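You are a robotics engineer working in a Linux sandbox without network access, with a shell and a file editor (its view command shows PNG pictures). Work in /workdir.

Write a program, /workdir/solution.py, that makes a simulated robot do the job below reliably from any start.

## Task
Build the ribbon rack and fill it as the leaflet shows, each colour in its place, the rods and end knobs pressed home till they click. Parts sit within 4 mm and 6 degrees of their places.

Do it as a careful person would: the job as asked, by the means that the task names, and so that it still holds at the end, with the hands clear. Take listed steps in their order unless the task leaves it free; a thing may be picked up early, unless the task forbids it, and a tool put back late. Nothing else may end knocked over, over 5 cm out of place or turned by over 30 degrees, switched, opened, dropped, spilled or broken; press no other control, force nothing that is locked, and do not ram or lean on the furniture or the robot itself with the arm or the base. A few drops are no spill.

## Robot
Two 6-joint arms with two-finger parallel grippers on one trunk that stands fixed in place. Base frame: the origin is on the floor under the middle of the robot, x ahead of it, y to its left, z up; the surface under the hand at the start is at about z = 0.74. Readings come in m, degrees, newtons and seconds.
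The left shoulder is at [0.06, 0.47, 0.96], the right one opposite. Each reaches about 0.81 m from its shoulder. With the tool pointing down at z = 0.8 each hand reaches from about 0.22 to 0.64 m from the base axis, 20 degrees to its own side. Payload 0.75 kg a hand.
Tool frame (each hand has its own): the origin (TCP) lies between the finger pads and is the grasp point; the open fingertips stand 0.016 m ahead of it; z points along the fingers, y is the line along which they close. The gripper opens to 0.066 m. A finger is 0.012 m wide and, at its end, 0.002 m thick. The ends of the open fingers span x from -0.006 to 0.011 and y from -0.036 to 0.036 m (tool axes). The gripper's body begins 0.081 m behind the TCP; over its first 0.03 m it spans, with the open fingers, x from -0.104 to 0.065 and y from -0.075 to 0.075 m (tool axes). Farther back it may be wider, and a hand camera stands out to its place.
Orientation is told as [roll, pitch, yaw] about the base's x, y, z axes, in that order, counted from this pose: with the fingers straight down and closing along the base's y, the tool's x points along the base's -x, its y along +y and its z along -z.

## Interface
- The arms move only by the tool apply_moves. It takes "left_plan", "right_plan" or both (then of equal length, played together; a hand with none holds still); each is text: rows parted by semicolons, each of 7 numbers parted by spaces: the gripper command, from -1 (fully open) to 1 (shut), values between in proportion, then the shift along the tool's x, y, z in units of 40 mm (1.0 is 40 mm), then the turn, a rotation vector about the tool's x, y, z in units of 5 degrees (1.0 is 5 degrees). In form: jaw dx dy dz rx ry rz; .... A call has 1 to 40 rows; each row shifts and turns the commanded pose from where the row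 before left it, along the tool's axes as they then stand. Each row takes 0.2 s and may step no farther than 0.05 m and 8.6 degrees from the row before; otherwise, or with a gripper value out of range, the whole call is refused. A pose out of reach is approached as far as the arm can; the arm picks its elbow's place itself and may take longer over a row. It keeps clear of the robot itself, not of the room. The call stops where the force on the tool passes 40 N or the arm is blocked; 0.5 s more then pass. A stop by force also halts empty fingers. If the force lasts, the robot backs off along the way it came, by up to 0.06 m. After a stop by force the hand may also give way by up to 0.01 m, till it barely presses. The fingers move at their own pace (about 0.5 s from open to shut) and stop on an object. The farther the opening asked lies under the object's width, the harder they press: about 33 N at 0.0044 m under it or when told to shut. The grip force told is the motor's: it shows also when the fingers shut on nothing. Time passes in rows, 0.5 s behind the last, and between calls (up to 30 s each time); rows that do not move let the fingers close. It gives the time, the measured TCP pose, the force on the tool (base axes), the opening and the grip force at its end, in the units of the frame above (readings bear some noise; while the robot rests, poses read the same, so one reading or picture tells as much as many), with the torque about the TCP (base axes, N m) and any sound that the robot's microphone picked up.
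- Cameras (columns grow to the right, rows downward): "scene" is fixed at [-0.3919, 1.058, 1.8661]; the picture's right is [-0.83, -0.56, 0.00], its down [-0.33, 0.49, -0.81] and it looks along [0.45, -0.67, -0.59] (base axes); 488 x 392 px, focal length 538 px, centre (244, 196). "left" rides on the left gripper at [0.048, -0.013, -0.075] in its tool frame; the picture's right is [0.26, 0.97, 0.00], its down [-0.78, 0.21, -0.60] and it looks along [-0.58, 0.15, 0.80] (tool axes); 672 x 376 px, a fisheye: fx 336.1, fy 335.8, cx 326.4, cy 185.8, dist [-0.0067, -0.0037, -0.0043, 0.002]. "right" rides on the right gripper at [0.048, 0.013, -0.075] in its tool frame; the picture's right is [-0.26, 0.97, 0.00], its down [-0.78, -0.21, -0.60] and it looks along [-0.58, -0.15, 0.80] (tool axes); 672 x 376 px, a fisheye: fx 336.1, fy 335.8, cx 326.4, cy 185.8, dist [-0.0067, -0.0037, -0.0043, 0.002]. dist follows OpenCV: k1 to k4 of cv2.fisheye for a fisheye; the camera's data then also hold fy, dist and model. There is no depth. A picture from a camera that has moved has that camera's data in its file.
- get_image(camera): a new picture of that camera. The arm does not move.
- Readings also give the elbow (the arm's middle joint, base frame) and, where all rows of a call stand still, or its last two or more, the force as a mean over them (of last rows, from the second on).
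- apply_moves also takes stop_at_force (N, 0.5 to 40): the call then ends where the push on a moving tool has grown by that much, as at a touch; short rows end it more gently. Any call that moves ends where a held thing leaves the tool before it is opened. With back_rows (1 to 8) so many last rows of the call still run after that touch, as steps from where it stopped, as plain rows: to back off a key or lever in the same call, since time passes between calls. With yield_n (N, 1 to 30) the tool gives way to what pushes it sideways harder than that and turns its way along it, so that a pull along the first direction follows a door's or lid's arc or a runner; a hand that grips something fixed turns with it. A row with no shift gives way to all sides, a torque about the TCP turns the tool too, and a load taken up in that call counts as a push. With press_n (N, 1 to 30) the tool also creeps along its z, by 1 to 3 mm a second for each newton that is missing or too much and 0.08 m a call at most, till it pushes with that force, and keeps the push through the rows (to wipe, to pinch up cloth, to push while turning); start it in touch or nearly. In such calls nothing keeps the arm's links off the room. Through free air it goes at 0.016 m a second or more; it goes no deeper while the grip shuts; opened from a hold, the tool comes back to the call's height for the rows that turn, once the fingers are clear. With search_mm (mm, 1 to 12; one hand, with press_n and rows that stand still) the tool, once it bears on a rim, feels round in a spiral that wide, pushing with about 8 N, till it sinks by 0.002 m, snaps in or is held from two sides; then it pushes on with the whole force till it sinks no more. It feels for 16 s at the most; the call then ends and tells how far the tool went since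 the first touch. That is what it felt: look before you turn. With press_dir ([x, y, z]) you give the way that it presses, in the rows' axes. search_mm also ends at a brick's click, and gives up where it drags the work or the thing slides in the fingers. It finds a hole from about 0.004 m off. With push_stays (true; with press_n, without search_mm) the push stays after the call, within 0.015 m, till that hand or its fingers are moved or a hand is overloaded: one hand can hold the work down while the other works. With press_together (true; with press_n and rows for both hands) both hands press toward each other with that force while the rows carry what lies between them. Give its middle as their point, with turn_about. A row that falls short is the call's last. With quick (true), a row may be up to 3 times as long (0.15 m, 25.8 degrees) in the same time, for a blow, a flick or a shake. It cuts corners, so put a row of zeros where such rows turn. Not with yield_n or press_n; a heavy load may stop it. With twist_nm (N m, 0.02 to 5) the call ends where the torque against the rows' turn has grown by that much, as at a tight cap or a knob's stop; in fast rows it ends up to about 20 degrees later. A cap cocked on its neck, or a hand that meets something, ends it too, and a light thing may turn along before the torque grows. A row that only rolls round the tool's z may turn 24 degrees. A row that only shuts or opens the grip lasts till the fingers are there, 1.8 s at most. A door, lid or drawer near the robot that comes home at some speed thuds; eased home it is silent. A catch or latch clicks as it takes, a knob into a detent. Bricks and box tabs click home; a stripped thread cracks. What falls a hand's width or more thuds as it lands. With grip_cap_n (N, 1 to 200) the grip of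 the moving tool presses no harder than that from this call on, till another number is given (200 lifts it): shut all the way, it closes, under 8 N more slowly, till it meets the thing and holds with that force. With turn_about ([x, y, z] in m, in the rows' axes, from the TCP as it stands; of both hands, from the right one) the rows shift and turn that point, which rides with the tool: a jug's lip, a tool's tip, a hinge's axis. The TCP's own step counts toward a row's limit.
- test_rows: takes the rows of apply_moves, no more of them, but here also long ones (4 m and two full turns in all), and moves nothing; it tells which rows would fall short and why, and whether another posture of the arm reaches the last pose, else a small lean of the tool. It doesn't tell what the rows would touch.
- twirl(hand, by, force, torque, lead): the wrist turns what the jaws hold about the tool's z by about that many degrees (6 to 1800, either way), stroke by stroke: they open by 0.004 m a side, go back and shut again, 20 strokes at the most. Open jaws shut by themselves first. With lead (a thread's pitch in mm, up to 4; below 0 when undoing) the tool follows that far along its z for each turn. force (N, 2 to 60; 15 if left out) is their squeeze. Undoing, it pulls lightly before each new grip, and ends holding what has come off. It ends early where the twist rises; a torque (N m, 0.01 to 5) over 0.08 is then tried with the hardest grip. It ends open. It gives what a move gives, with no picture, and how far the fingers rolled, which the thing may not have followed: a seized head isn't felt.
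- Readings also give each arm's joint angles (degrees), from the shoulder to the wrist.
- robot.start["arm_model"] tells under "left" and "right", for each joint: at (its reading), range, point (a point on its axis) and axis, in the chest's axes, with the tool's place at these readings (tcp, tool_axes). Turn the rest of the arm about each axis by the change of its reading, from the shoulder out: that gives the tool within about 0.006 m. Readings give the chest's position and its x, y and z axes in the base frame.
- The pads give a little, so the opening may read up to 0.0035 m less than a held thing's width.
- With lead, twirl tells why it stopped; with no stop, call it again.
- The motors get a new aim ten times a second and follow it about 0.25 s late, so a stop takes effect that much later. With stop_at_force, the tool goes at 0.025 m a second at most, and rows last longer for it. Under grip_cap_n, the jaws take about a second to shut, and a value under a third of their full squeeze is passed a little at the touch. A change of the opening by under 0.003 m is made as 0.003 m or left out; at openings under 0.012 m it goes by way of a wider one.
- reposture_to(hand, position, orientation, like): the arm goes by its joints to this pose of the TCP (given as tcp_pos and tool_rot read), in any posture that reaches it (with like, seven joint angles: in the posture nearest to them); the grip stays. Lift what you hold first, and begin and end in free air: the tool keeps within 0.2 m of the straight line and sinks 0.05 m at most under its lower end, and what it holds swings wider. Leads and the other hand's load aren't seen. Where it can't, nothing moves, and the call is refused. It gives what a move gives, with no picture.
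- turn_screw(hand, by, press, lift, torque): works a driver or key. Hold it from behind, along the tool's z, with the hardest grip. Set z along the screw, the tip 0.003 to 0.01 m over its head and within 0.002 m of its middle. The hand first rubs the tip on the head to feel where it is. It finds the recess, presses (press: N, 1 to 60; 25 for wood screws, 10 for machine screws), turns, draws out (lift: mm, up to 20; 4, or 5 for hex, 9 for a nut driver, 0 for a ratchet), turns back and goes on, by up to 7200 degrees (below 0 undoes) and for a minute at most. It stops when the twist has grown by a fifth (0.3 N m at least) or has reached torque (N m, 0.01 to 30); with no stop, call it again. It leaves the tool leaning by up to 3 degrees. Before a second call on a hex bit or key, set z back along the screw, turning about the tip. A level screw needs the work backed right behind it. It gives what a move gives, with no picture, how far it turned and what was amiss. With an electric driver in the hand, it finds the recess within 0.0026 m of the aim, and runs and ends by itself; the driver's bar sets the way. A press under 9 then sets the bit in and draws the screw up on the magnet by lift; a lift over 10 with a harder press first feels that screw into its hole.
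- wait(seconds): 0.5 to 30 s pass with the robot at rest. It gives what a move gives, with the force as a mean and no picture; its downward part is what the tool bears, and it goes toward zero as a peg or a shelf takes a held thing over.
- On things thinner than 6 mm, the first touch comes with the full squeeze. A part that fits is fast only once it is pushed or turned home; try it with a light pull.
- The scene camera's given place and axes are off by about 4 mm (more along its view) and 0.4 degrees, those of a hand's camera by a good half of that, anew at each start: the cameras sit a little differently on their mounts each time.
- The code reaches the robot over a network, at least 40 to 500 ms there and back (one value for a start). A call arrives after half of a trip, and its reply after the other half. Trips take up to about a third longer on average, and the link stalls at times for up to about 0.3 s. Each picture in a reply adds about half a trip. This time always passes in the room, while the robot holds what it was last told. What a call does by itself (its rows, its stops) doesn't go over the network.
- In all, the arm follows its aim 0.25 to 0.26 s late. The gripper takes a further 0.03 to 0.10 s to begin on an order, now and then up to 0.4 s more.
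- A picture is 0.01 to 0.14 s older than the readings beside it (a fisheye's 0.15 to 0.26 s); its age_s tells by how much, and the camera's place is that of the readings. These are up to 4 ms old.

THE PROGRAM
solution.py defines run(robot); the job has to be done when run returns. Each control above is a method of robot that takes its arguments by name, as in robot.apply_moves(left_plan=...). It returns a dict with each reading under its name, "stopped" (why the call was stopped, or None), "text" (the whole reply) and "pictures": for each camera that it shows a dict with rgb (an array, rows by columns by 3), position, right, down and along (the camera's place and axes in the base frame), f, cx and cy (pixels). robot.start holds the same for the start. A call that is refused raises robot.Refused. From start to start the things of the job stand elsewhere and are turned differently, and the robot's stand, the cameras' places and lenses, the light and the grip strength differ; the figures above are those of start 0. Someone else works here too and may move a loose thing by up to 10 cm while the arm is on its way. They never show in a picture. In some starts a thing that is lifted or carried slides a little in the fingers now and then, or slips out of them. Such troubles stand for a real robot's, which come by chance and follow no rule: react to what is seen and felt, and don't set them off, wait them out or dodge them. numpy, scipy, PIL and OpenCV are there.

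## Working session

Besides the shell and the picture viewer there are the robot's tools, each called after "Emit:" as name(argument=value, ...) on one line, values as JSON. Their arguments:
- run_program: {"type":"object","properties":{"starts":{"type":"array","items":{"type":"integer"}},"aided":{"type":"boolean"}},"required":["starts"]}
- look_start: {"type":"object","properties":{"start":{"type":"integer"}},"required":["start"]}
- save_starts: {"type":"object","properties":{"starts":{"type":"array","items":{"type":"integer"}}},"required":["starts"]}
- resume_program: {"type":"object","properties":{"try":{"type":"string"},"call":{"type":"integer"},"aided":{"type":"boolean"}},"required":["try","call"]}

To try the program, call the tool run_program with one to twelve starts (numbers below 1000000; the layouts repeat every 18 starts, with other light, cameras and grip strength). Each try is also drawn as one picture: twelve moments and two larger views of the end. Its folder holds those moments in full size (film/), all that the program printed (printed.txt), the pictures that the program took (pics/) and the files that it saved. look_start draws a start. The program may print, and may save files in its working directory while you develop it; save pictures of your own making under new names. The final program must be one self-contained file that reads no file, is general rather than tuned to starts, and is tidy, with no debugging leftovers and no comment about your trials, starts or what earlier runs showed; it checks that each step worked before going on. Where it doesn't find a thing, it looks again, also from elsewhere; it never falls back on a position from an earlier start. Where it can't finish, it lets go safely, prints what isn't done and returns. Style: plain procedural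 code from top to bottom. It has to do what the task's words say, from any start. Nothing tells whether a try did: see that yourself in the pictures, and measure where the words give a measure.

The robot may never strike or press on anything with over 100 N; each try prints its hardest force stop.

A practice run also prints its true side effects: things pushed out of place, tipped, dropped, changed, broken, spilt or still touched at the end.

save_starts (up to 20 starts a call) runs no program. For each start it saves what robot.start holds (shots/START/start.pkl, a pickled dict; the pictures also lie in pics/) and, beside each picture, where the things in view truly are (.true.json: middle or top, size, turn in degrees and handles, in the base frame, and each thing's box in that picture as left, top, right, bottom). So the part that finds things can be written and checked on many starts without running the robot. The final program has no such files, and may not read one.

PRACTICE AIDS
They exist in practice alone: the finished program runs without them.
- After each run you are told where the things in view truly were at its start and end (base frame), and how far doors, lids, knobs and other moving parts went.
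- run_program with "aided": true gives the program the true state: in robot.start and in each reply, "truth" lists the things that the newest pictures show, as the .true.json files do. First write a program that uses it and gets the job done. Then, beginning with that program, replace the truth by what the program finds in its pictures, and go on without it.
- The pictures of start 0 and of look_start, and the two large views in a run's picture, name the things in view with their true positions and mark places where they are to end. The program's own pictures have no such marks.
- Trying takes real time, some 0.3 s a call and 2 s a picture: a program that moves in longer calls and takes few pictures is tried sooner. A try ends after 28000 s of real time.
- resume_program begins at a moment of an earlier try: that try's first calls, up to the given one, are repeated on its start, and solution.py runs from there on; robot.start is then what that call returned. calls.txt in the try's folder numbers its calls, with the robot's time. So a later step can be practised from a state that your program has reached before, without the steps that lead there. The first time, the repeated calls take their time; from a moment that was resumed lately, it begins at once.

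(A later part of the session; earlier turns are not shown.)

Emit:
run_program(starts=[503,521,539,557,575,506,510,498,501,502,504,507])

```text
start 503: the program ran to its end; ended at 1201 s after 693 calls; force stops 0; side effects: none; picture: runs/063_start503/film.png
truly, at the start (base frame, m): rack base middle [0.392, -0.192, 0.754], turned -176.0 degrees; rack upright middle [0.402, 0.241, 0.828], turned -3.0 degrees; ribbon spool middle [0.402, -0.476, 0.774], turned -4.0 degrees; ribbon spool middle [0.496, -0.539, 0.774], turned -4.0 degrees; ribbon spool middle [0.305, -0.469, 0.774], turned -4.0 degrees; ribbon spool middle [0.504, -0.427, 0.774], turned -4.0 degrees; ribbon spool middle [0.394, -0.588, 0.774], turned -4.0 degrees; ribbon spool middle [0.301, -0.525, 0.774], turned -4.0 degrees; ribbon spool middle [0.5, -0.483, 0.774], turned -4.0 degrees; ribbon spool middle [0.297, -0.581, 0.774], turned -4.0 degrees; ribbon spool middle [0.406, -0.42, 0.774], turned -4.0 degrees; ribbon spool middle [0.492, -0.595, 0.774], turned -4.0 degrees; ribbon spool middle [0.308, -0.413, 0.774], turned -4.0 degrees; ribbon spool middle [0.398, -0.532, 0.774], turned -4.0 degrees; guide bar middle [0.283, 0.128, 0.768], turned -93.0 degrees; long rod middle [0.515, 0.121, 0.762], turned -3.0 degrees
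truly, at the end (base frame, m): rack base middle [0.366, -0.122, 0.754], turned -100.0 degrees; rack upright middle [0.394, -0.052, 0.828], turned -10.0 degrees; ribbon spool middle [0.319, -0.065, 0.807], turned 169.0 degrees; ribbon spool middle [0.315, -0.083, 0.807], turned -10.0 degrees; ribbon spool middle [0.312, -0.101, 0.807], turned 170.0 degrees; ribbon spool middle [0.309, -0.119, 0.807], turned -8.0 degrees; ribbon spool middle [0.305, -0.137, 0.806], turned -9.0 degrees; ribbon spool middle [0.389, -0.078, 0.842], turned -10.0 degrees; ribbon spool middle [0.38, -0.133, 0.842], turned 170.0 degrees; ribbon spool middle [0.382, -0.114, 0.842], turned -10.0 degrees; ribbon spool middle [0.386, -0.096, 0.842], turned 172.0 degrees; ribbon spool middle [0.453, -0.126, 0.877], turned 170.0 degrees; ribbon spool middle [0.457, -0.109, 0.877], turned 170.0 degrees; ribbon spool middle [0.46, -0.091, 0.877], turned -10.0 degrees; guide bar middle [0.261, -0.114, 0.776], turned -100.0 degrees; end knob middle [0.302, -0.158, 0.808], turned 172.0 degrees
upright: the upright stops short of its place
upright: there is no way to hold the upright for its place
The rack is built and filled.
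calls 693 real 2261

start 521: the program ran to its end; ended at 1105 s after 618 calls; force stops 0; side effects: none; picture: runs/063_start521/film.png
truly, at the start (base frame, m): rack base middle [0.392, -0.192, 0.754], turned -176.0 degrees; rack upright middle [0.402, 0.241, 0.828], turned -3.0 degrees; ribbon spool middle [0.402, -0.476, 0.774], turned -4.0 degrees; ribbon spool middle [0.496, -0.539, 0.774], turned -4.0 degrees; ribbon spool middle [0.305, -0.469, 0.774], turned -4.0 degrees; ribbon spool middle [0.504, -0.427, 0.774], turned -4.0 degrees; ribbon spool middle [0.395, -0.588, 0.774], turned -4.0 degrees; ribbon spool middle [0.301, -0.525, 0.774], turned -4.0 degrees; ribbon spool middle [0.5, -0.483, 0.774], turned -4.0 degrees; ribbon spool middle [0.297, -0.581, 0.774], turned -4.0 degrees; ribbon spool middle [0.406, -0.42, 0.774], turned -4.0 degrees; ribbon spool middle [0.492, -0.595, 0.774], turned -4.0 degrees; ribbon spool middle [0.309, -0.413, 0.774], turned -4.0 degrees; ribbon spool middle [0.399, -0.532, 0.774], turned -4.0 degrees; guide bar middle [0.283, 0.128, 0.768], turned -93.0 degrees; long rod middle [0.515, 0.121, 0.762], turned -3.0 degrees
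truly, at the end (base frame, m): rack base middle [0.381, -0.123, 0.754], turned -94.0 degrees; rack upright middle [0.401, -0.051, 0.828], turned -4.0 degrees; ribbon spool middle [0.328, -0.071, 0.807], turned 175.0 degrees; ribbon spool middle [0.326, -0.089, 0.807], turned -4.0 degrees; ribbon spool middle [0.324, -0.107, 0.807], turned 176.0 degrees; ribbon spool middle [0.323, -0.125, 0.807], turned 175.0 degrees; ribbon spool middle [0.323, -0.143, 0.806], turned -4.0 degrees; ribbon spool middle [0.399, -0.078, 0.842], turned -4.0 degrees; ribbon spool middle [0.395, -0.133, 0.842], turned 175.0 degrees; ribbon spool middle [0.396, -0.114, 0.842], turned -4.0 degrees; ribbon spool middle [0.397, -0.096, 0.842], turned 176.0 degrees; ribbon spool middle [0.468, -0.121, 0.877], turned 176.0 degrees; ribbon spool middle [0.469, -0.103, 0.877], turned 176.0 degrees; ribbon spool middle [0.47, -0.085, 0.877], turned -4.0 degrees; guide bar middle [0.275, -0.125, 0.776], turned -94.0 degrees; end knob middle [0.321, -0.165, 0.808], turned 177.0 degrees
The rack is built and filled.
calls 618 real 2167

start 539: the program ran to its end; ended at 1105 s after 639 calls; force stops 0; side effects: none; picture: runs/063_start539/film.png
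truly, at the start (base frame, m): rack base middle [0.392, -0.192, 0.754], turned -176.0 degrees; rack upright middle [0.402, 0.241, 0.828], turned -3.0 degrees; ribbon spool middle [0.402, -0.476, 0.774], turned -4.0 degrees; ribbon spool middle [0.496, -0.539, 0.774], turned -4.0 degrees; ribbon spool middle [0.305, -0.469, 0.774], turned -4.0 degrees; ribbon spool middle [0.504, -0.427, 0.774], turned -4.0 degrees; ribbon spool middle [0.394, -0.588, 0.774], turned -4.0 degrees; ribbon spool middle [0.301, -0.525, 0.774], turned -4.0 degrees; ribbon spool middle [0.5, -0.483, 0.774], turned -4.0 degrees; ribbon spool middle [0.297, -0.581, 0.774], turned -4.0 degrees; ribbon spool middle [0.406, -0.42, 0.774], turned -4.0 degrees; ribbon spool middle [0.492, -0.595, 0.774], turned -4.0 degrees; ribbon spool middle [0.308, -0.413, 0.774], turned -4.0 degrees; ribbon spool middle [0.398, -0.532, 0.774], turned -4.0 degrees; guide bar middle [0.283, 0.128, 0.768], turned -93.0 degrees; long rod middle [0.515, 0.121, 0.762], turned -3.0 degrees
truly, at the end (base frame, m): rack base middle [0.371, -0.116, 0.754], turned -99.0 degrees; rack upright middle [0.399, -0.046, 0.828], turned -9.0 degrees; ribbon spool middle [0.324, -0.06, 0.807], turned 170.0 degrees; ribbon spool middle [0.32, -0.077, 0.807], turned -10.0 degrees; ribbon spool middle [0.317, -0.095, 0.807], turned 170.0 degrees; ribbon spool middle [0.315, -0.113, 0.807], turned -9.0 degrees; ribbon spool middle [0.312, -0.131, 0.806], turned -9.0 degrees; ribbon spool middle [0.394, -0.073, 0.842], turned -10.0 degrees; ribbon spool middle [0.385, -0.127, 0.841], turned 171.0 degrees; ribbon spool middle [0.388, -0.109, 0.842], turned -9.0 degrees; ribbon spool middle [0.391, -0.091, 0.842], turned -10.0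 degrees; ribbon spool middle [0.459, -0.122, 0.877], turned 170.0 degrees; ribbon spool middle [0.462, -0.103, 0.877], turned -10.0 degrees; ribbon spool middle [0.465, -0.085, 0.877], turned -9.0 degrees; guide bar middle [0.266, -0.108, 0.776], turned -99.0 degrees; end knob middle [0.308, -0.153, 0.808], turned 172.0 degrees
spool 1: the base is not where it was
The rack is built and filled.
calls 639 real 2264

start 557: the program ran to its end; ended at 1331 s after 624 calls; force stops 0; side effects: none; picture: runs/063_start557/film.png
truly, at the start (base frame, m): rack base middle [0.392, -0.192, 0.754], turned -176.0 degrees; rack upright middle [0.402, 0.241, 0.828], turned -3.0 degrees; ribbon spool middle [0.402, -0.476, 0.774], turned -4.0 degrees; ribbon spool middle [0.496, -0.539, 0.774], turned -4.0 degrees; ribbon spool middle [0.305, -0.469, 0.774], turned -4.0 degrees; ribbon spool middle [0.504, -0.427, 0.774], turned -4.0 degrees; ribbon spool middle [0.394, -0.588, 0.774], turned -4.0 degrees; ribbon spool middle [0.301, -0.525, 0.774], turned -4.0 degrees; ribbon spool middle [0.5, -0.483, 0.774], turned -4.0 degrees; ribbon spool middle [0.297, -0.581, 0.774], turned -4.0 degrees; ribbon spool middle [0.406, -0.42, 0.774], turned -4.0 degrees; ribbon spool middle [0.492, -0.595, 0.774], turned -4.0 degrees; ribbon spool middle [0.308, -0.413, 0.774], turned -4.0 degrees; ribbon spool middle [0.398, -0.532, 0.774], turned -4.0 degrees; guide bar middle [0.283, 0.128, 0.768], turned -93.0 degrees; long rod middle [0.515, 0.121, 0.762], turned -3.0 degrees
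truly, at the end (base frame, m): rack base middle [0.378, -0.119, 0.754], turned -96.0 degrees; rack upright middle [0.401, -0.047, 0.828], turned -6.0 degrees; ribbon spool middle [0.326, -0.065, 0.807], turned 174.0 degrees; ribbon spool middle [0.324, -0.083, 0.807], turned -6.0 degrees; ribbon spool middle [0.323, -0.101, 0.807], turned -6.0 degrees; ribbon spool middle [0.321, -0.119, 0.807], turned 174.0 degrees; ribbon spool middle [0.319, -0.137, 0.806], turned -6.0 degrees; ribbon spool middle [0.398, -0.074, 0.842], turned -6.0 degrees; ribbon spool middle [0.392, -0.128, 0.842], turned -6.0 degrees; ribbon spool middle [0.394, -0.11, 0.842], turned -6.0 degrees; ribbon spool middle [0.397, -0.092, 0.842], turned 174.0 degrees; ribbon spool middle [0.466, -0.12, 0.877], turned 173.0 degrees; ribbon spool middle [0.467, -0.102, 0.877], turned 173.0 degrees; ribbon spool middle [0.469, -0.083, 0.877], turned -6.0 degrees; guide bar middle [0.273, -0.117, 0.776], turned -96.0 degrees; end knob middle [0.317, -0.159, 0.808], turned 176.0 degrees
knob 1: the knob 1 is not seen in its place
The rack is built and filled.
calls 624 real 2425

start 575: the program ran to its end; ended at 1067 s after 627 calls; force stops 0; side effects: none; picture: runs/063_start575/film.png
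truly, at the start (base frame, m): rack base middle [0.392, -0.192, 0.754], turned -176.0 degrees; rack upright middle [0.402, 0.241, 0.828], turned -3.0 degrees; ribbon spool middle [0.402, -0.476, 0.774], turned -4.0 degrees; ribbon spool middle [0.496, -0.539, 0.774], turned -4.0 degrees; ribbon spool middle [0.305, -0.469, 0.774], turned -4.0 degrees; ribbon spool middle [0.504, -0.427, 0.774], turned -4.0 degrees; ribbon spool middle [0.394, -0.588, 0.774], turned -4.0 degrees; ribbon spool middle [0.301, -0.525, 0.774], turned -4.0 degrees; ribbon spool middle [0.5, -0.483, 0.774], turned -4.0 degrees; ribbon spool middle [0.297, -0.581, 0.774], turned -4.0 degrees; ribbon spool middle [0.406, -0.42, 0.774], turned -4.0 degrees; ribbon spool middle [0.492, -0.595, 0.774], turned -4.0 degrees; ribbon spool middle [0.308, -0.413, 0.774], turned -4.0 degrees; ribbon spool middle [0.398, -0.532, 0.774], turned -4.0 degrees; guide bar middle [0.283, 0.128, 0.768], turned -93.0 degrees; long rod middle [0.515, 0.121, 0.762], turned -3.0 degrees
truly, at the end (base frame, m): rack base middle [0.371, -0.12, 0.754], turned -99.0 degrees; rack upright middle [0.398, -0.049, 0.828], turned -9.0 degrees; ribbon spool middle [0.323, -0.065, 0.807], turned 170.0 degrees; ribbon spool middle [0.319, -0.082, 0.807], turned -9.0 degrees; ribbon spool middle [0.317, -0.1, 0.807], turned -9.0 degrees; ribbon spool middle [0.314, -0.118, 0.807], turned 171.0 degrees; ribbon spool middle [0.311, -0.136, 0.806], turned -9.0 degrees; ribbon spool middle [0.393, -0.076, 0.842], turned -9.0 degrees; ribbon spool middle [0.385, -0.13, 0.842], turned 171.0 degrees; ribbon spool middle [0.388, -0.112, 0.842], turned -9.0 degrees; ribbon spool middle [0.391, -0.094, 0.842], turned 173.0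 degrees; ribbon spool middle [0.458, -0.124, 0.877], turned 171.0 degrees; ribbon spool middle [0.461, -0.107, 0.877], turned 172.0 degrees; ribbon spool middle [0.465, -0.089, 0.877], turned -9.0 degrees; guide bar middle [0.266, -0.113, 0.776], turned -99.0 degrees; end knob middle [0.308, -0.157, 0.808], turned 173.0 degrees
The rack is built and filled.
calls 627 real 2143

start 506: the program ran to its end; ended at 1097 s after 624 calls; force stops 0; side effects: none; picture: runs/063_start506/film.png
truly, at the start (base frame, m): rack base middle [0.438, -0.009, 0.754], turned 100.0 degrees; rack upright middle [0.466, 0.37, 0.828], turned 0.0 degrees; ribbon spool middle [0.442, -0.31, 0.774], turned 8.0 degrees; ribbon spool middle [0.546, -0.352, 0.774], turned 8.0 degrees; ribbon spool middle [0.345, -0.323, 0.774], turned 8.0 degrees; ribbon spool middle [0.532, -0.241, 0.774], turned 8.0 degrees; ribbon spool middle [0.457, -0.421, 0.774], turned 8.0 degrees; ribbon spool middle [0.352, -0.378, 0.774], turned 8.0 degrees; ribbon spool middle [0.539, -0.297, 0.774], turned 8.0 degrees; ribbon spool middle [0.36, -0.434, 0.774], turned 8.0 degrees; ribbon spool middle [0.434, -0.254, 0.774], turned 8.0 degrees; ribbon spool middle [0.554, -0.408, 0.774], turned 8.0 degrees; ribbon spool middle [0.337, -0.267, 0.774], turned 8.0 degrees; ribbon spool middle [0.449, -0.365, 0.774], turned 8.0 degrees; guide bar middle [0.314, 0.312, 0.753], turned 86.0 degrees; long rod middle [0.585, 0.256, 0.762], turned 0.0 degrees
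truly, at the end (base frame, m): rack base middle [0.386, -0.042, 0.754], turned -105.0 degrees; rack upright middle [0.42, 0.025, 0.828], turned -15.0 degrees; ribbon spool middle [0.344, 0.018, 0.808], turned -15.0 degrees; ribbon spool middle [0.338, 0.001, 0.807], turned -15.0 degrees; ribbon spool middle [0.334, -0.017, 0.807], turned -15.0 degrees; ribbon spool middle [0.329, -0.034, 0.807], turned 165.0 degrees; ribbon spool middle [0.325, -0.052, 0.806], turned -14.0 degrees; ribbon spool middle [0.413, -0.001, 0.842], turned 165.0 degrees; ribbon spool middle [0.399, -0.054, 0.842], turned 165.0 degrees; ribbon spool middle [0.403, -0.036, 0.842], turned -15.0 degrees; ribbon spool middle [0.409, -0.019, 0.842], turned 167.0 degrees; ribbon spool middle [0.473, -0.056, 0.877], turned -15.0 degrees; ribbon spool middle [0.477, -0.039, 0.877], turned -15.0 degrees; ribbon spool middle [0.482, -0.021, 0.877], turned -15.0 degrees; guide bar middle [0.283, -0.025, 0.776], turned -105.0 degrees; long rod middle [0.336, -0.012, 0.809], turned -25.0 degrees
The rack is built and filled.
calls 624 real 2176

start 510: the program ran to its end; ended at 1159 s after 609 calls; force stops 0; side effects: none; picture: runs/063_start510/film.png
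truly, at the start (base frame, m): rack base middle [0.434, -0.023, 0.754], turned -103.0 degrees; rack upright middle [0.448, 0.394, 0.828], turned 3.0 degrees; ribbon spool middle [0.459, -0.285, 0.774], turned -2.0 degrees; ribbon spool middle [0.554, -0.345, 0.774], turned -2.0 degrees; ribbon spool middle [0.361, -0.281, 0.774], turned -2.0 degrees; ribbon spool middle [0.559, -0.233, 0.774], turned -2.0 degrees; ribbon spool middle [0.454, -0.397, 0.774], turned -2.0 degrees; ribbon spool middle [0.358, -0.337, 0.774], turned -2.0 degrees; ribbon spool middle [0.557, -0.289, 0.774], turned -2.0 degrees; ribbon spool middle [0.356, -0.393, 0.774], turned -2.0 degrees; ribbon spool middle [0.461, -0.229, 0.774], turned -2.0 degrees; ribbon spool middle [0.552, -0.4, 0.774], turned -2.0 degrees; ribbon spool middle [0.363, -0.225, 0.774], turned -2.0 degrees; ribbon spool middle [0.456, -0.341, 0.774], turned -2.0 degrees; guide bar middle [0.317, 0.39, 0.763], turned -79.0 degrees; long rod middle [0.572, 0.285, 0.762], turned 3.0 degrees
truly, at the end (base frame, m): rack base middle [0.401, -0.05, 0.754], turned -100.0 degrees; rack upright middle [0.428, 0.02, 0.828], turned -10.0 degrees; ribbon spool middle [0.353, 0.007, 0.807], turned -10.0 degrees; ribbon spool middle [0.35, -0.011, 0.807], turned -10.0 degrees; ribbon spool middle [0.346, -0.029, 0.807], turned 170.0 degrees; ribbon spool middle [0.344, -0.046, 0.806], turned -10.0 degrees; ribbon spool middle [0.341, -0.064, 0.806], turned -10.0 degrees; ribbon spool middle [0.424, -0.006, 0.842], turned 170.0 degrees; ribbon spool middle [0.414, -0.06, 0.842], turned -10.0 degrees; ribbon spool middle [0.418, -0.042, 0.842], turned -10.0 degrees; ribbon spool middle [0.421, -0.024, 0.842], turned -10.0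 degrees; ribbon spool middle [0.489, -0.054, 0.877], turned -9.0 degrees; ribbon spool middle [0.492, -0.036, 0.877], turned -10.0 degrees; ribbon spool middle [0.495, -0.019, 0.877], turned 170.0 degrees; guide bar middle [0.296, -0.042, 0.776], turned -100.0 degrees; end knob middle [0.337, -0.086, 0.808], turned -11.0 degrees
The rack is built and filled.
calls 609 real 2227

start 498: the program ran to its end; ended at 1198 s after 675 calls; force stops 0; side effects: none; picture: runs/063_start498/film.png
truly, at the start (base frame, m): rack base middle [0.463, -0.024, 0.754], turned 98.0 degrees; rack upright middle [0.417, 0.391, 0.828], turned 1.0 degrees; ribbon spool middle [0.424, -0.29, 0.774], turned -1.0 degrees; ribbon spool middle [0.521, -0.347, 0.774], turned -1.0 degrees; ribbon spool middle [0.326, -0.288, 0.774], turned -1.0 degrees; ribbon spool middle [0.523, -0.235, 0.774], turned -1.0 degrees; ribbon spool middle [0.422, -0.402, 0.774], turned -1.0 degrees; ribbon spool middle [0.325, -0.344, 0.774], turned -1.0 degrees; ribbon spool middle [0.522, -0.291, 0.774], turned -1.0 degrees; ribbon spool middle [0.324, -0.4, 0.774], turned -1.0 degrees; ribbon spool middle [0.425, -0.234, 0.774], turned -1.0 degrees; ribbon spool middle [0.52, -0.403, 0.774], turned -1.0 degrees; ribbon spool middle [0.327, -0.232, 0.774], turned -1.0 degrees; ribbon spool middle [0.423, -0.346, 0.774], turned -1.0 degrees; guide bar middle [0.308, 0.268, 0.768], turned -89.0 degrees; long rod middle [0.54, 0.279, 0.762], turned 1.0 degrees
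truly, at the end (base frame, m): rack base middle [0.391, -0.037, 0.754], turned -94.0 degrees; rack upright middle [0.411, 0.036, 0.828], turned -4.0 degrees; ribbon spool middle [0.337, 0.014, 0.808], turned 174.0 degrees; ribbon spool middle [0.335, -0.004, 0.807], turned -4.0 degrees; ribbon spool middle [0.334, -0.022, 0.807], turned 176.0 degrees; ribbon spool middle [0.334, -0.041, 0.806], turned -4.0 degrees; ribbon spool middle [0.332, -0.06, 0.806], turned -4.0 degrees; ribbon spool middle [0.409, 0.008, 0.842], turned 176.0 degrees; ribbon spool middle [0.405, -0.046, 0.842], turned 176.0 degrees; ribbon spool middle [0.407, -0.028, 0.842], turned -4.0 degrees; ribbon spool middle [0.407, -0.01, 0.842], turned 176.0 degrees; ribbon spool middle [0.477, -0.033, 0.877], turned -4.0 degrees; ribbon spool middle [0.479, -0.015, 0.877], turned 176.0 degrees; ribbon spool middle [0.48, 0.003, 0.877], turned 176.0 degrees; guide bar middle [0.286, -0.04, 0.776], turned -94.0 degrees; end knob middle [0.331, -0.08, 0.808], turned 178.0 degrees
knob 3: the knob 3 is not between the fingers
knob 3: the knob 3 is not between the fingers
The rack is built and filled.
calls 675 real 2264

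start 501: the program ran to its end; ended at 1186 s after 679 calls; force stops 0; side effects: none; picture: runs/063_start501/film.png
truly, at the start (base frame, m): rack base middle [0.428, -0.127, 0.754], turned -89.0 degrees; rack upright middle [0.434, 0.275, 0.828], turned 11.0 degrees; ribbon spool middle [0.453, -0.402, 0.774], turned -8.0 degrees; ribbon spool middle [0.542, -0.471, 0.774], turned -8.0 degrees; ribbon spool middle [0.356, -0.389, 0.774], turned -8.0 degrees; ribbon spool middle [0.558, -0.36, 0.774], turned -8.0 degrees; ribbon spool middle [0.438, -0.513, 0.774], turned -8.0 degrees; ribbon spool middle [0.348, -0.444, 0.774], turned -8.0 degrees; ribbon spool middle [0.55, -0.416, 0.774], turned -8.0 degrees; ribbon spool middle [0.341, -0.5, 0.774], turned -8.0 degrees; ribbon spool middle [0.461, -0.347, 0.774], turned -8.0 degrees; ribbon spool middle [0.535, -0.527, 0.774], turned -8.0 degrees; ribbon spool middle [0.364, -0.333, 0.774], turned -8.0 degrees; ribbon spool middle [0.445, -0.458, 0.774], turned -8.0 degrees; guide bar middle [0.33, 0.059, 0.76], turned 141.0 degrees; long rod middle [0.573, 0.186, 0.762], turned 11.0 degrees
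truly, at the end (base frame, m): rack base middle [0.394, -0.095, 0.754], turned -89.0 degrees; rack upright middle [0.408, -0.021, 0.828], turned 1.0 degrees; ribbon spool middle [0.337, -0.049, 0.807], turned -180.0 degrees; ribbon spool middle [0.336, -0.068, 0.807], turned 1.0 degrees; ribbon spool middle [0.336, -0.086, 0.807], turned 1.0 degrees; ribbon spool middle [0.337, -0.104, 0.806], turned 1.0 degrees; ribbon spool middle [0.337, -0.122, 0.806], turned 1.0 degrees; ribbon spool middle [0.408, -0.048, 0.842], turned 1.0 degrees; ribbon spool middle [0.409, -0.103, 0.841], turned -179.0 degrees; ribbon spool middle [0.408, -0.085, 0.842], turned 1.0 degrees; ribbon spool middle [0.408, -0.066, 0.842], turned 7.0 degrees; ribbon spool middle [0.48, -0.085, 0.877], turned 2.0 degrees; ribbon spool middle [0.48, -0.067, 0.877], turned -179.0 degrees; ribbon spool middle [0.48, -0.049, 0.877], turned 1.0 degrees; guide bar middle [0.289, -0.106, 0.776], turned 91.0 degrees; end knob middle [0.338, -0.142, 0.808], turned -174.0 degrees
The rack is built and filled.
calls 679 real 2472

start 502: the program ran to its end; ended at 1093 s after 641 calls; force stops 0; side effects: none; picture: runs/063_start502/film.png
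truly, at the start (base frame, m): rack base middle [0.402, -0.153, 0.754], turned 96.0 degrees; rack upright middle [0.405, 0.249, 0.828], turned 3.0 degrees; ribbon spool middle [0.4, -0.428, 0.774], turned 4.0 degrees; ribbon spool middle [0.502, -0.477, 0.774], turned 4.0 degrees; ribbon spool middle [0.302, -0.436, 0.774], turned 4.0 degrees; ribbon spool middle [0.493, -0.365, 0.774], turned 4.0 degrees; ribbon spool middle [0.408, -0.54, 0.774], turned 4.0 degrees; ribbon spool middle [0.306, -0.492, 0.774], turned 4.0 degrees; ribbon spool middle [0.497, -0.421, 0.774], turned 4.0 degrees; ribbon spool middle [0.31, -0.547, 0.774], turned 4.0 degrees; ribbon spool middle [0.395, -0.373, 0.774], turned 4.0 degrees; ribbon spool middle [0.506, -0.533, 0.774], turned 4.0 degrees; ribbon spool middle [0.298, -0.38, 0.774], turned 4.0 degrees; ribbon spool middle [0.404, -0.484, 0.774], turned 4.0 degrees; guide bar middle [0.3, 0.123, 0.768], turned -87.0 degrees; long rod middle [0.531, 0.141, 0.762], turned 3.0 degrees
truly, at the end (base frame, m): rack base middle [0.366, -0.112, 0.754], turned -99.0 degrees; rack upright middle [0.393, -0.042, 0.828], turned -9.0 degrees; ribbon spool middle [0.317, -0.056, 0.808], turned 170.0 degrees; ribbon spool middle [0.314, -0.074, 0.807], turned -9.0 degrees; ribbon spool middle [0.311, -0.092, 0.807], turned 171.0 degrees; ribbon spool middle [0.309, -0.11, 0.807], turned -9.0 degrees; ribbon spool middle [0.305, -0.128, 0.806], turned -9.0 degrees; ribbon spool middle [0.388, -0.069, 0.842], turned -9.0 degrees; ribbon spool middle [0.379, -0.122, 0.842], turned 171.0 degrees; ribbon spool middle [0.382, -0.104, 0.842], turned -9.0 degrees; ribbon spool middle [0.385, -0.086, 0.842], turned 171.0 degrees; ribbon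 spool middle [0.453, -0.117, 0.877], turned 171.0 degrees; ribbon spool middle [0.457, -0.099, 0.877], turned 171.0 degrees; ribbon spool middle [0.46, -0.081, 0.877], turned -9.0 degrees; guide bar middle [0.261, -0.106, 0.776], turned -99.0 degrees; end knob middle [0.302, -0.149, 0.808], turned 179.0 degrees
The rack is built and filled.
calls 641 real 2154

start 504: the program ran to its end; ended at 1206 s after 610 calls; force stops 0; side effects: none; picture: runs/063_start504/film.png
truly, at the start (base frame, m): rack base middle [0.453, -0.111, 0.754], turned -103.0 degrees; rack upright middle [0.458, 0.303, 0.828], turned -3.0 degrees; ribbon spool middle [0.446, -0.364, 0.774], turned -3.0 degrees; ribbon spool middle [0.541, -0.425, 0.774], turned -3.0 degrees; ribbon spool middle [0.348, -0.359, 0.774], turned -3.0 degrees; ribbon spool middle [0.546, -0.313, 0.774], turned -3.0 degrees; ribbon spool middle [0.44, -0.476, 0.774], turned -3.0 degrees; ribbon spool middle [0.345, -0.415, 0.774], turned -3.0 degrees; ribbon spool middle [0.544, -0.369, 0.774], turned -3.0 degrees; ribbon spool middle [0.342, -0.471, 0.774], turned -3.0 degrees; ribbon spool middle [0.449, -0.308, 0.774], turned -3.0 degrees; ribbon spool middle [0.538, -0.481, 0.774], turned -3.0 degrees; ribbon spool middle [0.351, -0.303, 0.774], turned -3.0 degrees; ribbon spool middle [0.443, -0.42, 0.774], turned -3.0 degrees; guide bar middle [0.335, 0.163, 0.766], turned -132.0 degrees; long rod middle [0.572, 0.183, 0.762], turned -3.0 degrees
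truly, at the end (base frame, m): rack base middle [0.397, -0.059, 0.754], turned -98.0 degrees; rack upright middle [0.423, 0.012, 0.828], turned -8.0 degrees; ribbon spool middle [0.349, -0.004, 0.807], turned 171.0 degrees; ribbon spool middle [0.345, -0.021, 0.807], turned -8.0 degrees; ribbon spool middle [0.343, -0.039, 0.807], turned 171.0 degrees; ribbon spool middle [0.34, -0.057, 0.807], turned 172.0 degrees; ribbon spool middle [0.337, -0.075, 0.806], turned -8.0 degrees; ribbon spool middle [0.419, -0.015, 0.842], turned 171.0 degrees; ribbon spool middle [0.411, -0.068, 0.842], turned -8.0 degrees; ribbon spool middle [0.414, -0.05, 0.842], turned -8.0 degrees; ribbon spool middle [0.416, -0.033, 0.842], turned 172.0 degrees; ribbon spool middle [0.485, -0.063, 0.877], turned -8.0 degrees; ribbon spool middle [0.487, -0.044, 0.877], turned 172.0 degrees; ribbon spool middle [0.49, -0.026, 0.877], turned -8.0 degrees; guide bar middle [0.292, -0.054, 0.776], turned 82.0 degrees; end knob middle [0.335, -0.097, 0.808], turned 179.0 degrees
The rack is built and filled.
calls 610 real 2256

start 507: the program ran to its end; ended at 1021 s after 628 calls; force stops 0; side effects: none; picture: runs/063_start507/film.png
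truly, at the start (base frame, m): rack base middle [0.427, -0.083, 0.754], turned -24.0 degrees; rack upright middle [0.451, 0.335, 0.828], turned -1.0 degrees; ribbon spool middle [0.438, -0.375, 0.774], turned 4.0 degrees; ribbon spool middle [0.54, -0.424, 0.774], turned 4.0 degrees; ribbon spool middle [0.34, -0.382, 0.774], turned 4.0 degrees; ribbon spool middle [0.532, -0.312, 0.774], turned 4.0 degrees; ribbon spool middle [0.446, -0.487, 0.774], turned 4.0 degrees; ribbon spool middle [0.344, -0.438, 0.774], turned 4.0 degrees; ribbon spool middle [0.536, -0.368, 0.774], turned 4.0 degrees; ribbon spool middle [0.348, -0.494, 0.774], turned 4.0 degrees; ribbon spool middle [0.434, -0.319, 0.774], turned 4.0 degrees; ribbon spool middle [0.544, -0.479, 0.774], turned 4.0 degrees; ribbon spool middle [0.336, -0.326, 0.774], turned 4.0 degrees; ribbon spool middle [0.442, -0.431, 0.774], turned 4.0 degrees; guide bar middle [0.331, 0.253, 0.766], turned -55.0 degrees; long rod middle [0.568, 0.219, 0.762], turned -1.0 degrees
truly, at the end (base frame, m): rack base middle [0.379, -0.039, 0.754], turned -107.0 degrees; rack upright middle [0.415, 0.027, 0.828], turned -17.0 degrees; ribbon spool middle [0.339, 0.023, 0.808], turned -18.0 degrees; ribbon spool middle [0.333, 0.006, 0.807], turned -17.0 degrees; ribbon spool middle [0.327, -0.011, 0.807], turned -17.0 degrees; ribbon spool middle [0.322, -0.029, 0.807], turned 163.0 degrees; ribbon spool middle [0.317, -0.046, 0.806], turned -17.0 degrees; ribbon spool middle [0.406, 0.0, 0.842], turned 163.0 degrees; ribbon spool middle [0.39, -0.053, 0.841], turned 163.0 degrees; ribbon spool middle [0.396, -0.035, 0.842], turned 163.0 degrees; ribbon spool middle [0.402, -0.018, 0.842], turned 164.0 degrees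; ribbon spool middle [0.465, -0.057, 0.877], turned 163.0 degrees; ribbon spool middle [0.47, -0.038, 0.877], turned 163.0 degrees; ribbon spool middle [0.475, -0.021, 0.877], turned -17.0 degrees; guide bar middle [0.276, -0.017, 0.776], turned 73.0 degrees; long rod middle [0.329, -0.007, 0.809], turned -27.0 degrees
knob 1: the knob 1 is not seen in its place
The rack is built and filled.
calls 628 real 2090
```

```bash
cd /workdir/runs; for r in 063_*; do echo $r snaps $(grep -c "snap" $r/log.txt) reach $(grep -c "out of reach" $r/log.txt) thud $(grep -ci "thud" $r/log.txt); done; awk '/== based/,/== done upright/' 063_start503/log.txt | cut -c1-190
```

```text
063_start498 snaps 6 reach 0 thud 0
063_start501 snaps 6 reach 0 thud 0
063_start502 snaps 6 reach 0 thud 0
063_start503 snaps 6 reach 0 thud 0
063_start504 snaps 6 reach 0 thud 0
063_start506 snaps 6 reach 0 thud 0
063_start507 snaps 6 reach 0 thud 0
063_start510 snaps 6 reach 0 thud 0
063_start521 snaps 6 reach 0 thud 0
063_start539 snaps 6 reach 0 thud 0
063_start557 snaps 6 reach 0 thud 0
063_start575 snaps 6 reach 0 thud 0
== based call 70
step left upright merit 0.5 G [ 12.   0.  89.   0. 145.   0.] q [ 45.  14. 122. -55.  28.  89.]
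  #71 l t143 n15 at [379. 229. 911.] err [ 1.9  1.  -0.5 -0.1  0.3 -0.1] F [0.2, -1.0, 2.7] gap 44.7 g 0.1
  #72 l see mat:34/0.85 base:12/0.75 up:118/0.99 rod1:74/0.89 rod2:41/0.93
  #73 l t145 n3 at [402. 228. 879.] err [ 0.7  0.9  1.3 -0.1  0.3  0.1] F [-3.4, 3.0, 1.1] gap 44.7 g 0.0
  #74 l see mat:32/0.91 base:7/0.86 up:132/0.99 rod1:83/0.82 rod2:51/0.85
  #75 l t147 n3 at [413. 227. 857.] err [-1.3  0.1 -0.8 -0.3  0.1 -0.2] F [-3.5, 2.7, 2.0] gap 44.7 g 0.0
  #76 l t149 n0 at [414. 226. 857.] err  F [-2.6, 2.3, -0.4] gap 17.7 g 25.2
  #77 l t151 n4 at [413. 227. 896.] err [-1.2  0.4 -1.4  0.   0.2  0.5] F [0.9, -0.1, -6.3] gap 17.7 g 25.3
== held upright call 77
  #78 r t154 n7 at [ 309. -267.  931.] err [-2.  -1.1  0.6 -0.3 -0.3 -0.2] F [1.3, 0.4, 2.4] gap 65.8 g 0.1
  #79 r see mat:26/0.62 base:154/0.90 up:79/1.00 rod1:25/0.84 rod2:24/0.92 rod3:23/0.91 knob1:6/1.00 knob2:11/1.00 knob3:18/1.00
  #80 l see mat:58/0.53 up:83/1.00 rod1:83/0.92
  #81 l t157 n8 at [405. -71. 916.] err [-3.6 -1.5  1.4  0.1 -0.1  0.4] F [-4.3, 10.6, -3.7] gap 17.7 g 25.3
  #82 r see base:154/0.95 up:143/0.99 knob3:7/1.00
  #83 l see f-1:72/0.82 mat:42/0.95 tray:17/1.00 base:55/1.00 up:82/0.98 rod1:48/0.93 rod2:52/0.92 rod3:38/0.92 s9:23/1.00
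  #84 l t160 n3 at [407. -69. 887.] err [-1.1 -0.1  0.1  0.3  0.2  0.1] F [0.0, -2.7, -0.7] gap 17.7 g 24.9
  #85 r see base:111/0.94 up:124/1.00
  #86 l see mat:45/0.58 tray:16/1.00 base:63/1.00 up:82/1.00 rod1:55/0.87 rod2:52/0.92 rod3:37/0.86 s9:21/0.90
   lined up upright [-0.7  0.7  0. ] [-2.3 -0.2  0.   0.3  0.2  0.2] hold [  58.9    0.2   67.4    0.  -145.7    0.2]
  #87 l t163 n4 at [409. -69. 878.] err [ 0.7 -0.7  2.5 -0.1 -0.  -0.1] F [1.5, -3.0, 2.7] gap 17.7 g 25.2
  #88 r see base:100/0.96 up:103/0.97
  #89 l see f-1:72/0.83 mat:28/0.86 tray:16/1.00 base:68/1.00 up:76/0.99 rod1:59/0.89 rod2:53/0.85 rod3:34/0.91 s9:19/0.95
   entered upright 4.5 1.9 [-2.5  0.7 20.4 -0.1  1.3 -0.1]
  #90 l t168 n14 at [410. -68. 875.] err [ 1.4 -0.4  1.3 -0.2 -0.2  0.1] F [-3.4, 7.3, -1.9] gap 17.7 g 25.6
  #91 r see base:101/0.99 up:100/0.95
  #92 l see f-1:72/0.81 mat:23/0.87 tray:15/1.00 base:65/1.00 up:73/0.96 rod1:55/0.90 rod2:53/0.87 rod3:30/0.83 s9:17/1.00
   wiggled upright [-1.4  1.3  0. ] [-4.9  0.4 18.6 -0.3  3.3  0.1]
  #93 l t170 n3 at [412. -69. 873.] err [ 4.   0.   1.7 -0.1 -0.3  0.1] F [5.9, -10.1, 1.4] gap 17.7 g 24.9
  #94 r see base:100/0.96 up:101/0.96
  #95 l see mat:18/1.00 tray:13/1.00 base:60/1.00 up:72/0.92 rod1:43/0.92 rod2:53/0.81 rod3:18/0.94 s9:12/0.92
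   entered upright 8.5 5.7 [-3.8  0.3 16.6 -0.3  5.1  0.1]
  #96 l t173 n5 at [415. -70. 868.] err [ 7.2 -1.5 13.4 -0.5 -1.5  0. ] F [2.0, -2.2, 8.6] gap 17.7 g 24.7
  #97 r see base:99/0.94 up:87/0.98
  #98 l see mat:9/0.44 tray:11/1.00 base:49/1.00 up:58/0.95 s9:11/1.00
   seated upright [-3.6  0.2 13.9 -0.   7.8  0.1]
  #99 l t178 n14 at [409. -69. 870.] err [ 4.1 -1.1  4.8 -0.1  0.   0.1] F [-3.0, 7.5, 0.6] gap 17.7 g 24.9
  #100 r see base:100/0.94 up:80/0.96
  #101 l see f-1:72/0.83 up:46/0.93
   wiggled upright [-1.3  1.4  0. ] [-5.8  0.2 15.9 -0.2  6.  -0.3]
  #102 l t181 n5 at [409. -69. 887.] err [ 1.4 -0.3 -3.1  0.4  0.2  0.3] F [-0.3, 1.0, -6.1] gap 17.7 g 25.4
TROUBLE upright the upright stops short of its place
  #103 l t185 n13 at [ 299.  355. 1029.] err [-1.2 -5.1 -0.8  0.  -0.4  0. ] F [4.0, -3.0, -1.0] gap 17.7 g 25.5
  #104 r t188 n7 at [ 300. -361. 1031.] err [-0.2 -0.9  0.8 -0.  -0.2  0.2] F [0.1, 0.1, -1.5] gap 65.8 g 0.0
  #105 r t190 n4 at [ 262. -254. 1012.] err [ 0.3  1.9  0.7  0.3 -0.1 -0.3] F [-1.6, -4.4, -1.8] gap 65.8 g 0.1
  #106 r see mat:29/0.93 tray:44/0.98 base:161/0.89 rod1:25/0.92 rod2:27/0.85 rod3:17/0.88 s5:35/0.94 s6:36/0.94 s7:18/0.56 s9:29/0.90 s10:28/0.86 s11:23/0.83 s12:5/0.60
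  #107 r t192 n4 at [ 246. -175.  971.] err [-0.   1.5  0.3  0.2 -0.2  0.2] F [-1.7, -4.0, -1.4] gap 65.8 g 0.0
  #108 r see mat:20/0.95 tray:58/0.97 base:174/0.99 bar:50/0.94 s1:42/0.95 s2:31/0.87 s3:13/0.77 s5:33/0.97 s6:31/0.81 s7:26/0.73 s8:13/0.92 s10:8/0.88 s11:19/0.84 s12:21/0.81
  #109 l t198 n13 at [355. 334. 877.] err [ 2.8  4.  -0.8  0.1  0.4  0.1] F [0.4, -0.6, -0.2] gap 17.7 g 25.7
  #110 l t200 n7 at [353. 333. 849.] err [ 0.1  2.3  2.2 -0.1 -0.1  0.4] F [-1.7, 3.1, -0.9] gap 17.7 g 24.7
  #111 l t201 n0 at [354. 332. 849.] err  F [-2.5, 2.7, 1.0] gap 28.8 g 0.1
  #112 l t203 n4 at [322. 304. 874.] err [-0.9  3.  -0.5  0.1  0.3  0.2] F [0.1, 0.9, -3.4] gap 28.8 g 0.1
TROUBLE upright there is no way to hold the upright for its place
  #113 l t208 n16 at [ 301.  362. 1031.] err [ 0.6  1.7  0.7 -0.1 -0.2 -0.1] F [0.5, -2.2, -2.6] gap 28.8 g 0.0
  #114 r t210 n6 at [ 297. -360. 1033.] err [-3.  -0.2  2.7  0.1 -0.3  0.2] F [3.4, 2.8, 1.6] gap 65.8 g 0.0
  #115 r t212 n4 at [ 265. -256. 1009.] err [ 3.1 -1.3 -2.6  0.3  0.2  0.1] F [-2.1, -2.9, -1.4] gap 65.8 g 0.0
  #116 r see mat:28/0.89 tray:45/0.96 base:161/0.98 rod1:25/0.96 rod2:27/0.74 rod3:17/0.76 s5:35/0.89 s6:36/0.94 s7:19/0.63 s9:29/0.93 s10:28/0.89 s11:22/0.82
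  #117 r t214 n5 at [ 248. -175.  973.] err [ 1.5  1.1  2.2 -0.1  0.3  0.3] F [-1.6, -5.6, -1.5] gap 65.8 g 0.1
  #118 r see mat:19/0.89 tray:58/0.97 base:175/0.98 bar:50/0.96 up:6/1.00 s1:42/1.00 s2:31/0.87 s3:13/0.92 s5:33/0.97 s6:31/0.87 s7:26/0.77 s8:13/0.85 s10:9/1.00 s11:19/0.95 s12:21/0.86
  #119 r t217 n4 at [ 282. -233.  970.] err [ 0.5  0.9 -0.8 -0.   0.  -0.3] F [2.5, 5.6, 0.6] gap 65.8 g 0.2
  #120 r see try base 4 [ 372. -138.  768.    0.   -0.   -9.] all 168/0.77 mat:30/0.97 tray:39/0.97 base:168/0.77 rod1:26/0.88 rod2:26/0.88 rod3:10/0.80 s5:43/0.93 s6:27/0.89 s9:33/1.00 s10:
  #121 l t222 n10 at [295.  14. 940.] err [ 1.4  0.6  1.1 -0.1 -0.  -0. ] F [-1.6, 3.6, -0.7] gap 65.8 g 0.2
  #122 l see try base 4 [ 372. -138.  768.    0.   -0.   -9.] all 189/0.90 mat:72/0.75 tray:34/0.97 base:189/0.90 rod1:52/0.90 rod2:61/0.87 rod3:19/0.95 s5:32/0.91 s6:15/0.93 s7:10/0.90 s8:5
  #123 l t227 n10 at [ 189.  345. 1008.] err [-1.1 -0.7  0.4 -0.1 -0.2 -0.1] F [2.0, -3.2, 2.8] gap 65.8 g 0.2
  #124 l see mat:33/0.91 base:40/0.53 bar:53/1.00 up:123/0.99 knob2:7/1.00 knob3:13/1.00
  #124 l see try upright 10 [349. 328. 763.  -0.  -0.  45.] all 123/0.99 mat:33/0.91 base:40/0.53 bar:53/1.00 up:123/0.99 knob2:7/1.00 knob3:13/1.00
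  #125 l t233 n5 at [287. 373. 992.] err [-2.2  0.5 -0.1 -0.1  0.1 -0.1] F [-5.4, 0.4, -1.8] gap 65.8 g 0.0
  #126 l see mat:40/0.97 up:112/0.99 rod1:45/0.93 rod2:37/0.86 rod3:20/0.95
  #126 l see try upright 10 [349. 328. 763.  -0.   0.  45.] all 236/1.00 mat:40/0.97 up:112/1.00 rod1:45/0.93 rod2:37/0.86 rod3:20/0.90
step left upright merit 0.61 G [ 12.   0.  89.   0. 145.   0.] q [ 44.  10. 130. -48.  51. 124.]
  #127 l t242 n14 at [331. 312. 905.] err [-0.6  0.7 -0.4  0.1  0.4 -0.1] F [0.9, 0.0, 2.2] gap 44.7 g 0.0
  #128 l see up:118/1.00
  #129 l t245 n3 at [347. 329. 873.] err [-0.8  1.3  1.2  0.2  0.2 -0. ] F [0.1, -1.7, 2.4] gap 44.7 g 0.0
  #130 l see mat:7/1.00 up:132/0.95
  #131 l t247 n3 at [358. 338. 854.] err [-0.7  0.8  1.8  0.1 -0.1  0.1] F [0.2, -1.4, 2.2] gap 44.7 g 0.0
  #132 l t248 n0 at [357. 338. 854.] err  F [1.4, -2.7, 4.6] gap 17.7 g 25.1
  #133 l t250 n4 at [358. 339. 894.] err [ 0.1  0.6  0.3 -0.1  0.1 -0.1] F [0.2, -0.4, -7.1] gap 17.7 g 25.2
== held upright call 133
  #134 r t252 n4 at [ 309. -266.  931.] err [-1.2 -0.3 -0.2 -0.3  0.1  0.1] F [3.6, 3.3, 0.0] gap 65.8 g 0.0
  #135 r see mat:26/0.65 base:154/0.86 up:26/1.00 rod1:25/0.88 rod2:24/0.88 rod3:24/0.88 knob1:7/1.00 knob2:13/1.00 knob3:18/1.00
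  #136 l see up:81/1.00
  #137 l t256 n11 at [412. -70. 916.] err [ 1.  -0.5 -0.2  0.1  0.2 -0. ] F [-4.4, 9.5, -3.9] gap 17.7 g 25.3
  #138 r see base:155/0.92 up:140/0.96 knob3:8/1.00
  #139 l see f-1:72/0.82 mat:41/0.98 tray:17/1.00 base:35/1.00 up:81/0.98 rod1:46/0.86 rod2:53/0.87 rod3:24/0.92 s9:20/0.95
  #140 l t259 n3 at [410. -68. 888.] err [-0.6  0.4 -0.8 -0.   0.2 -0.3] F [0.9, -2.6, -0.9] gap 17.7 g 24.9
  #141 r see base:113/0.93 up:127/1.00
  #142 l see mat:42/0.55 tray:17/1.00 base:60/1.00 up:81/1.00 rod1:59/0.89 rod2:53/0.87 rod3:34/0.88 s9:17/1.00
   lined up upright [-0.8  0.7  0. ] [-1.7  0.2 -1.3 -0.   0.1 -0.3] hold [  62.6   -1.2   66.5   -0.1 -145.1   -1.1]
  #143 l t262 n4 at [410. -69. 880.] err [-0.5  0.   3.2 -0.3 -0.  -0.2] F [-4.5, 8.2, 1.9] gap 17.7 g 24.6
  #144 r see base:101/0.93 up:104/0.95
  #145 l see mat:27/0.85 tray:16/1.00 base:64/1.00 up:78/0.97 rod1:59/0.88 rod2:53/0.91 rod3:32/0.88 s9:16/0.94
   entered upright 4.5 1.1 [-2.5  0.9 21.2 -0.   0.6 -0.1]
  #146 l t267 n14 at [410. -69. 878.] err [-0.4 -0.3  2.  -0.2 -0.1 -0.1] F [-3.1, 6.5, -1.3] gap 17.7 g 25.1
  #147 r see base:101/0.96 up:104/0.96
  #148 l see mat:24/0.88 tray:16/1.00 base:64/1.00 up:78/0.97 rod1:59/0.86 rod2:53/0.85 rod3:31/0.84 s9:16/0.94
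   wiggled upright [-1.4  1.3  0. ] [-5.   0.3 19.8 -0.2  1.9  0.1]
  #149 l t269 n2 at [411. -70. 878.] err [-0.1 -0.9  5.1  0.1  0.   0.1] F [0.7, -1.3, 1.6] gap 17.7 g 25.2
  #150 r see base:100/0.94 up:103/0.94
  #151 l see mat:21/0.90 tray:15/1.00 base:61/1.00 up:73/0.97 rod1:52/0.90 rod2:54/0.91 rod3:22/0.95 s9:14/1.00
   entered upright 8.5 2.6 [-4.1  0.  19.7  0.4  2.1  0.2]
  #152 l t274 n14 at [411. -68. 875.] err [ 1.3  0.3  1.  -0.6 -0.4 -0.2] F [-1.0, 2.0, -0.3] gap 17.7 g 25.0
  #153 r see base:100/0.93 up:100/0.96
  #154 l see f-1:72/0.85 mat:18/1.00 tray:15/1.00 base:58/1.00 up:70/0.94 rod1:44/0.86 rod2:53/0.79 rod3:18/0.94 s9:15/0.93
   wiggled upright [-1.4  1.3  0. ] [-6.4  0.7 17.8 -0.6  4.1 -0.1]
  #155 l t277 n4 at [411. -67. 891.] err [ 0.6  0.5 -2.7  0.1  0.1 -0.1] F [-0.6, -0.1, -7.4] gap 17.7 g 25.3
  #156 l t278 n1 at [409. -66. 882.] err [-0.4  2.6 -5.4  0.3  0.4 -0.1] F [0.7, -0.2, -2.3] gap 17.7 g 24.6
  #157 r see base:101/0.96 up:123/0.99
  #158 l see mat:17/1.00 tray:13/1.00 base:38/1.00 up:70/0.96 rod1:36/0.86 rod2:48/0.77 rod3:12/1.00 s9:13/0.92
  #159 l t280 n1 at [409. -66. 885.] err [ 0.1  2.1 -2.4  0.4  0.3  0. ] F [-2.7, 8.7, -2.6] gap 17.7 g 24.6
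  #160 r see base:111/0.94 up:123/1.00
  #161 l see mat:17/1.00 tray:13/1.00 base:26/1.00 up:71/0.97 rod1:33/0.93 rod2:46/0.83 rod3:11/1.00 s9:12/0.92
  #162 l t282 n1 at [410. -67. 887.] err [ 0.9  1.8 -0.8  0.2 -0.1  0.1] F [-2.5, 8.0, -2.3] gap 17.7 g 24.6
  #163 r see base:111/0.96 up:124/1.00
  #164 l see mat:18/0.94 tray:12/1.00 base:18/1.00 up:71/0.99 rod1:33/0.93 rod2:46/0.72 rod3:9/1.00 s9:11/0.91
   lined up upright [-0.7  0.7  0. ] [-0.1  2.4 -0.8  0.2 -0.1  0.2] hold [  71.5   -0.7   55.5    0.  -135.5   -0.6]
  #165 l t285 n4 at [410. -69. 878.] err [ 0.5 -0.1  1.8 -0.1 -0.4 -0. ] F [-1.8, 3.0, -0.7] gap 17.7 g 25.2
  #166 r see base:102/0.96 up:101/0.97
  #167 l see mat:17/1.00 tray:13/1.00 base:37/1.00 up:71/0.96 rod1:38/0.83 rod2:50/0.78 rod3:9/1.00 s9:12/0.92
   entered upright 4.5 2.9 [-0.4  0.8 19.4 -0.1 -0.6 -0.1]
  #168 l t287 n2 at [411. -70. 873.] err [ 1.  -0.8  0.6  0.3  0.  -0.3] F [-5.1, 11.1, -1.7] gap 17.7 g 24.7
  #169 r see base:100/0.97 up:99/0.96
  #170 l see mat:16/1.00 tray:13/1.00 base:58/1.00 up:70/0.96 rod1:42/0.83 rod2:52/0.81 rod3:9/0.89 s9:11/1.00
   entered upright 8.5 7.9 [ 0.3  0.3 14.4  0.4  0.2 -0.1]
  #171 l t290 n5 at [411. -70. 859.] err [ 1.1 -0.6  2.9 -0.1 -0.3 -0.1] F [-0.9, -0.1, 2.8] gap 17.7 g 25.1
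  #172 r see base:95/0.97 up:90/0.97
  #173 l see mat:15/1.00 tray:13/1.00 base:61/1.00 up:69/0.88 rod1:47/0.80 rod2:55/0.89 rod3:10/1.00 s9:11/1.00
   seated upright [ 0.   0.2  0.3  0.2 -0.  -0.1]
  #174 l t292 n0 at [410. -70. 858.] err  F [-0.4, 2.5, 1.2] gap 28.8 g 0.1
  #175 l t294 n4 at [376. -65. 893.] err [ 0.2  0.1 -0.4 -0.1 -0.1  0.1] F [3.4, -8.9, -1.5] gap 28.8 g 0.0
  #176 l see mat:36/1.00 tray:18/1.00 base:56/1.00 up:118/0.95 rod1:54/0.83 rod2:52/0.87 rod3:38/0.97 s9:23/0.96
   placed upright 118/0.95 [ 0.1  0.2  0.3 -0.  -0.  -0.1] base [ 371.6 -138.9  768.1    0.1   -0.1   -8.8]
== done upright call 176
```

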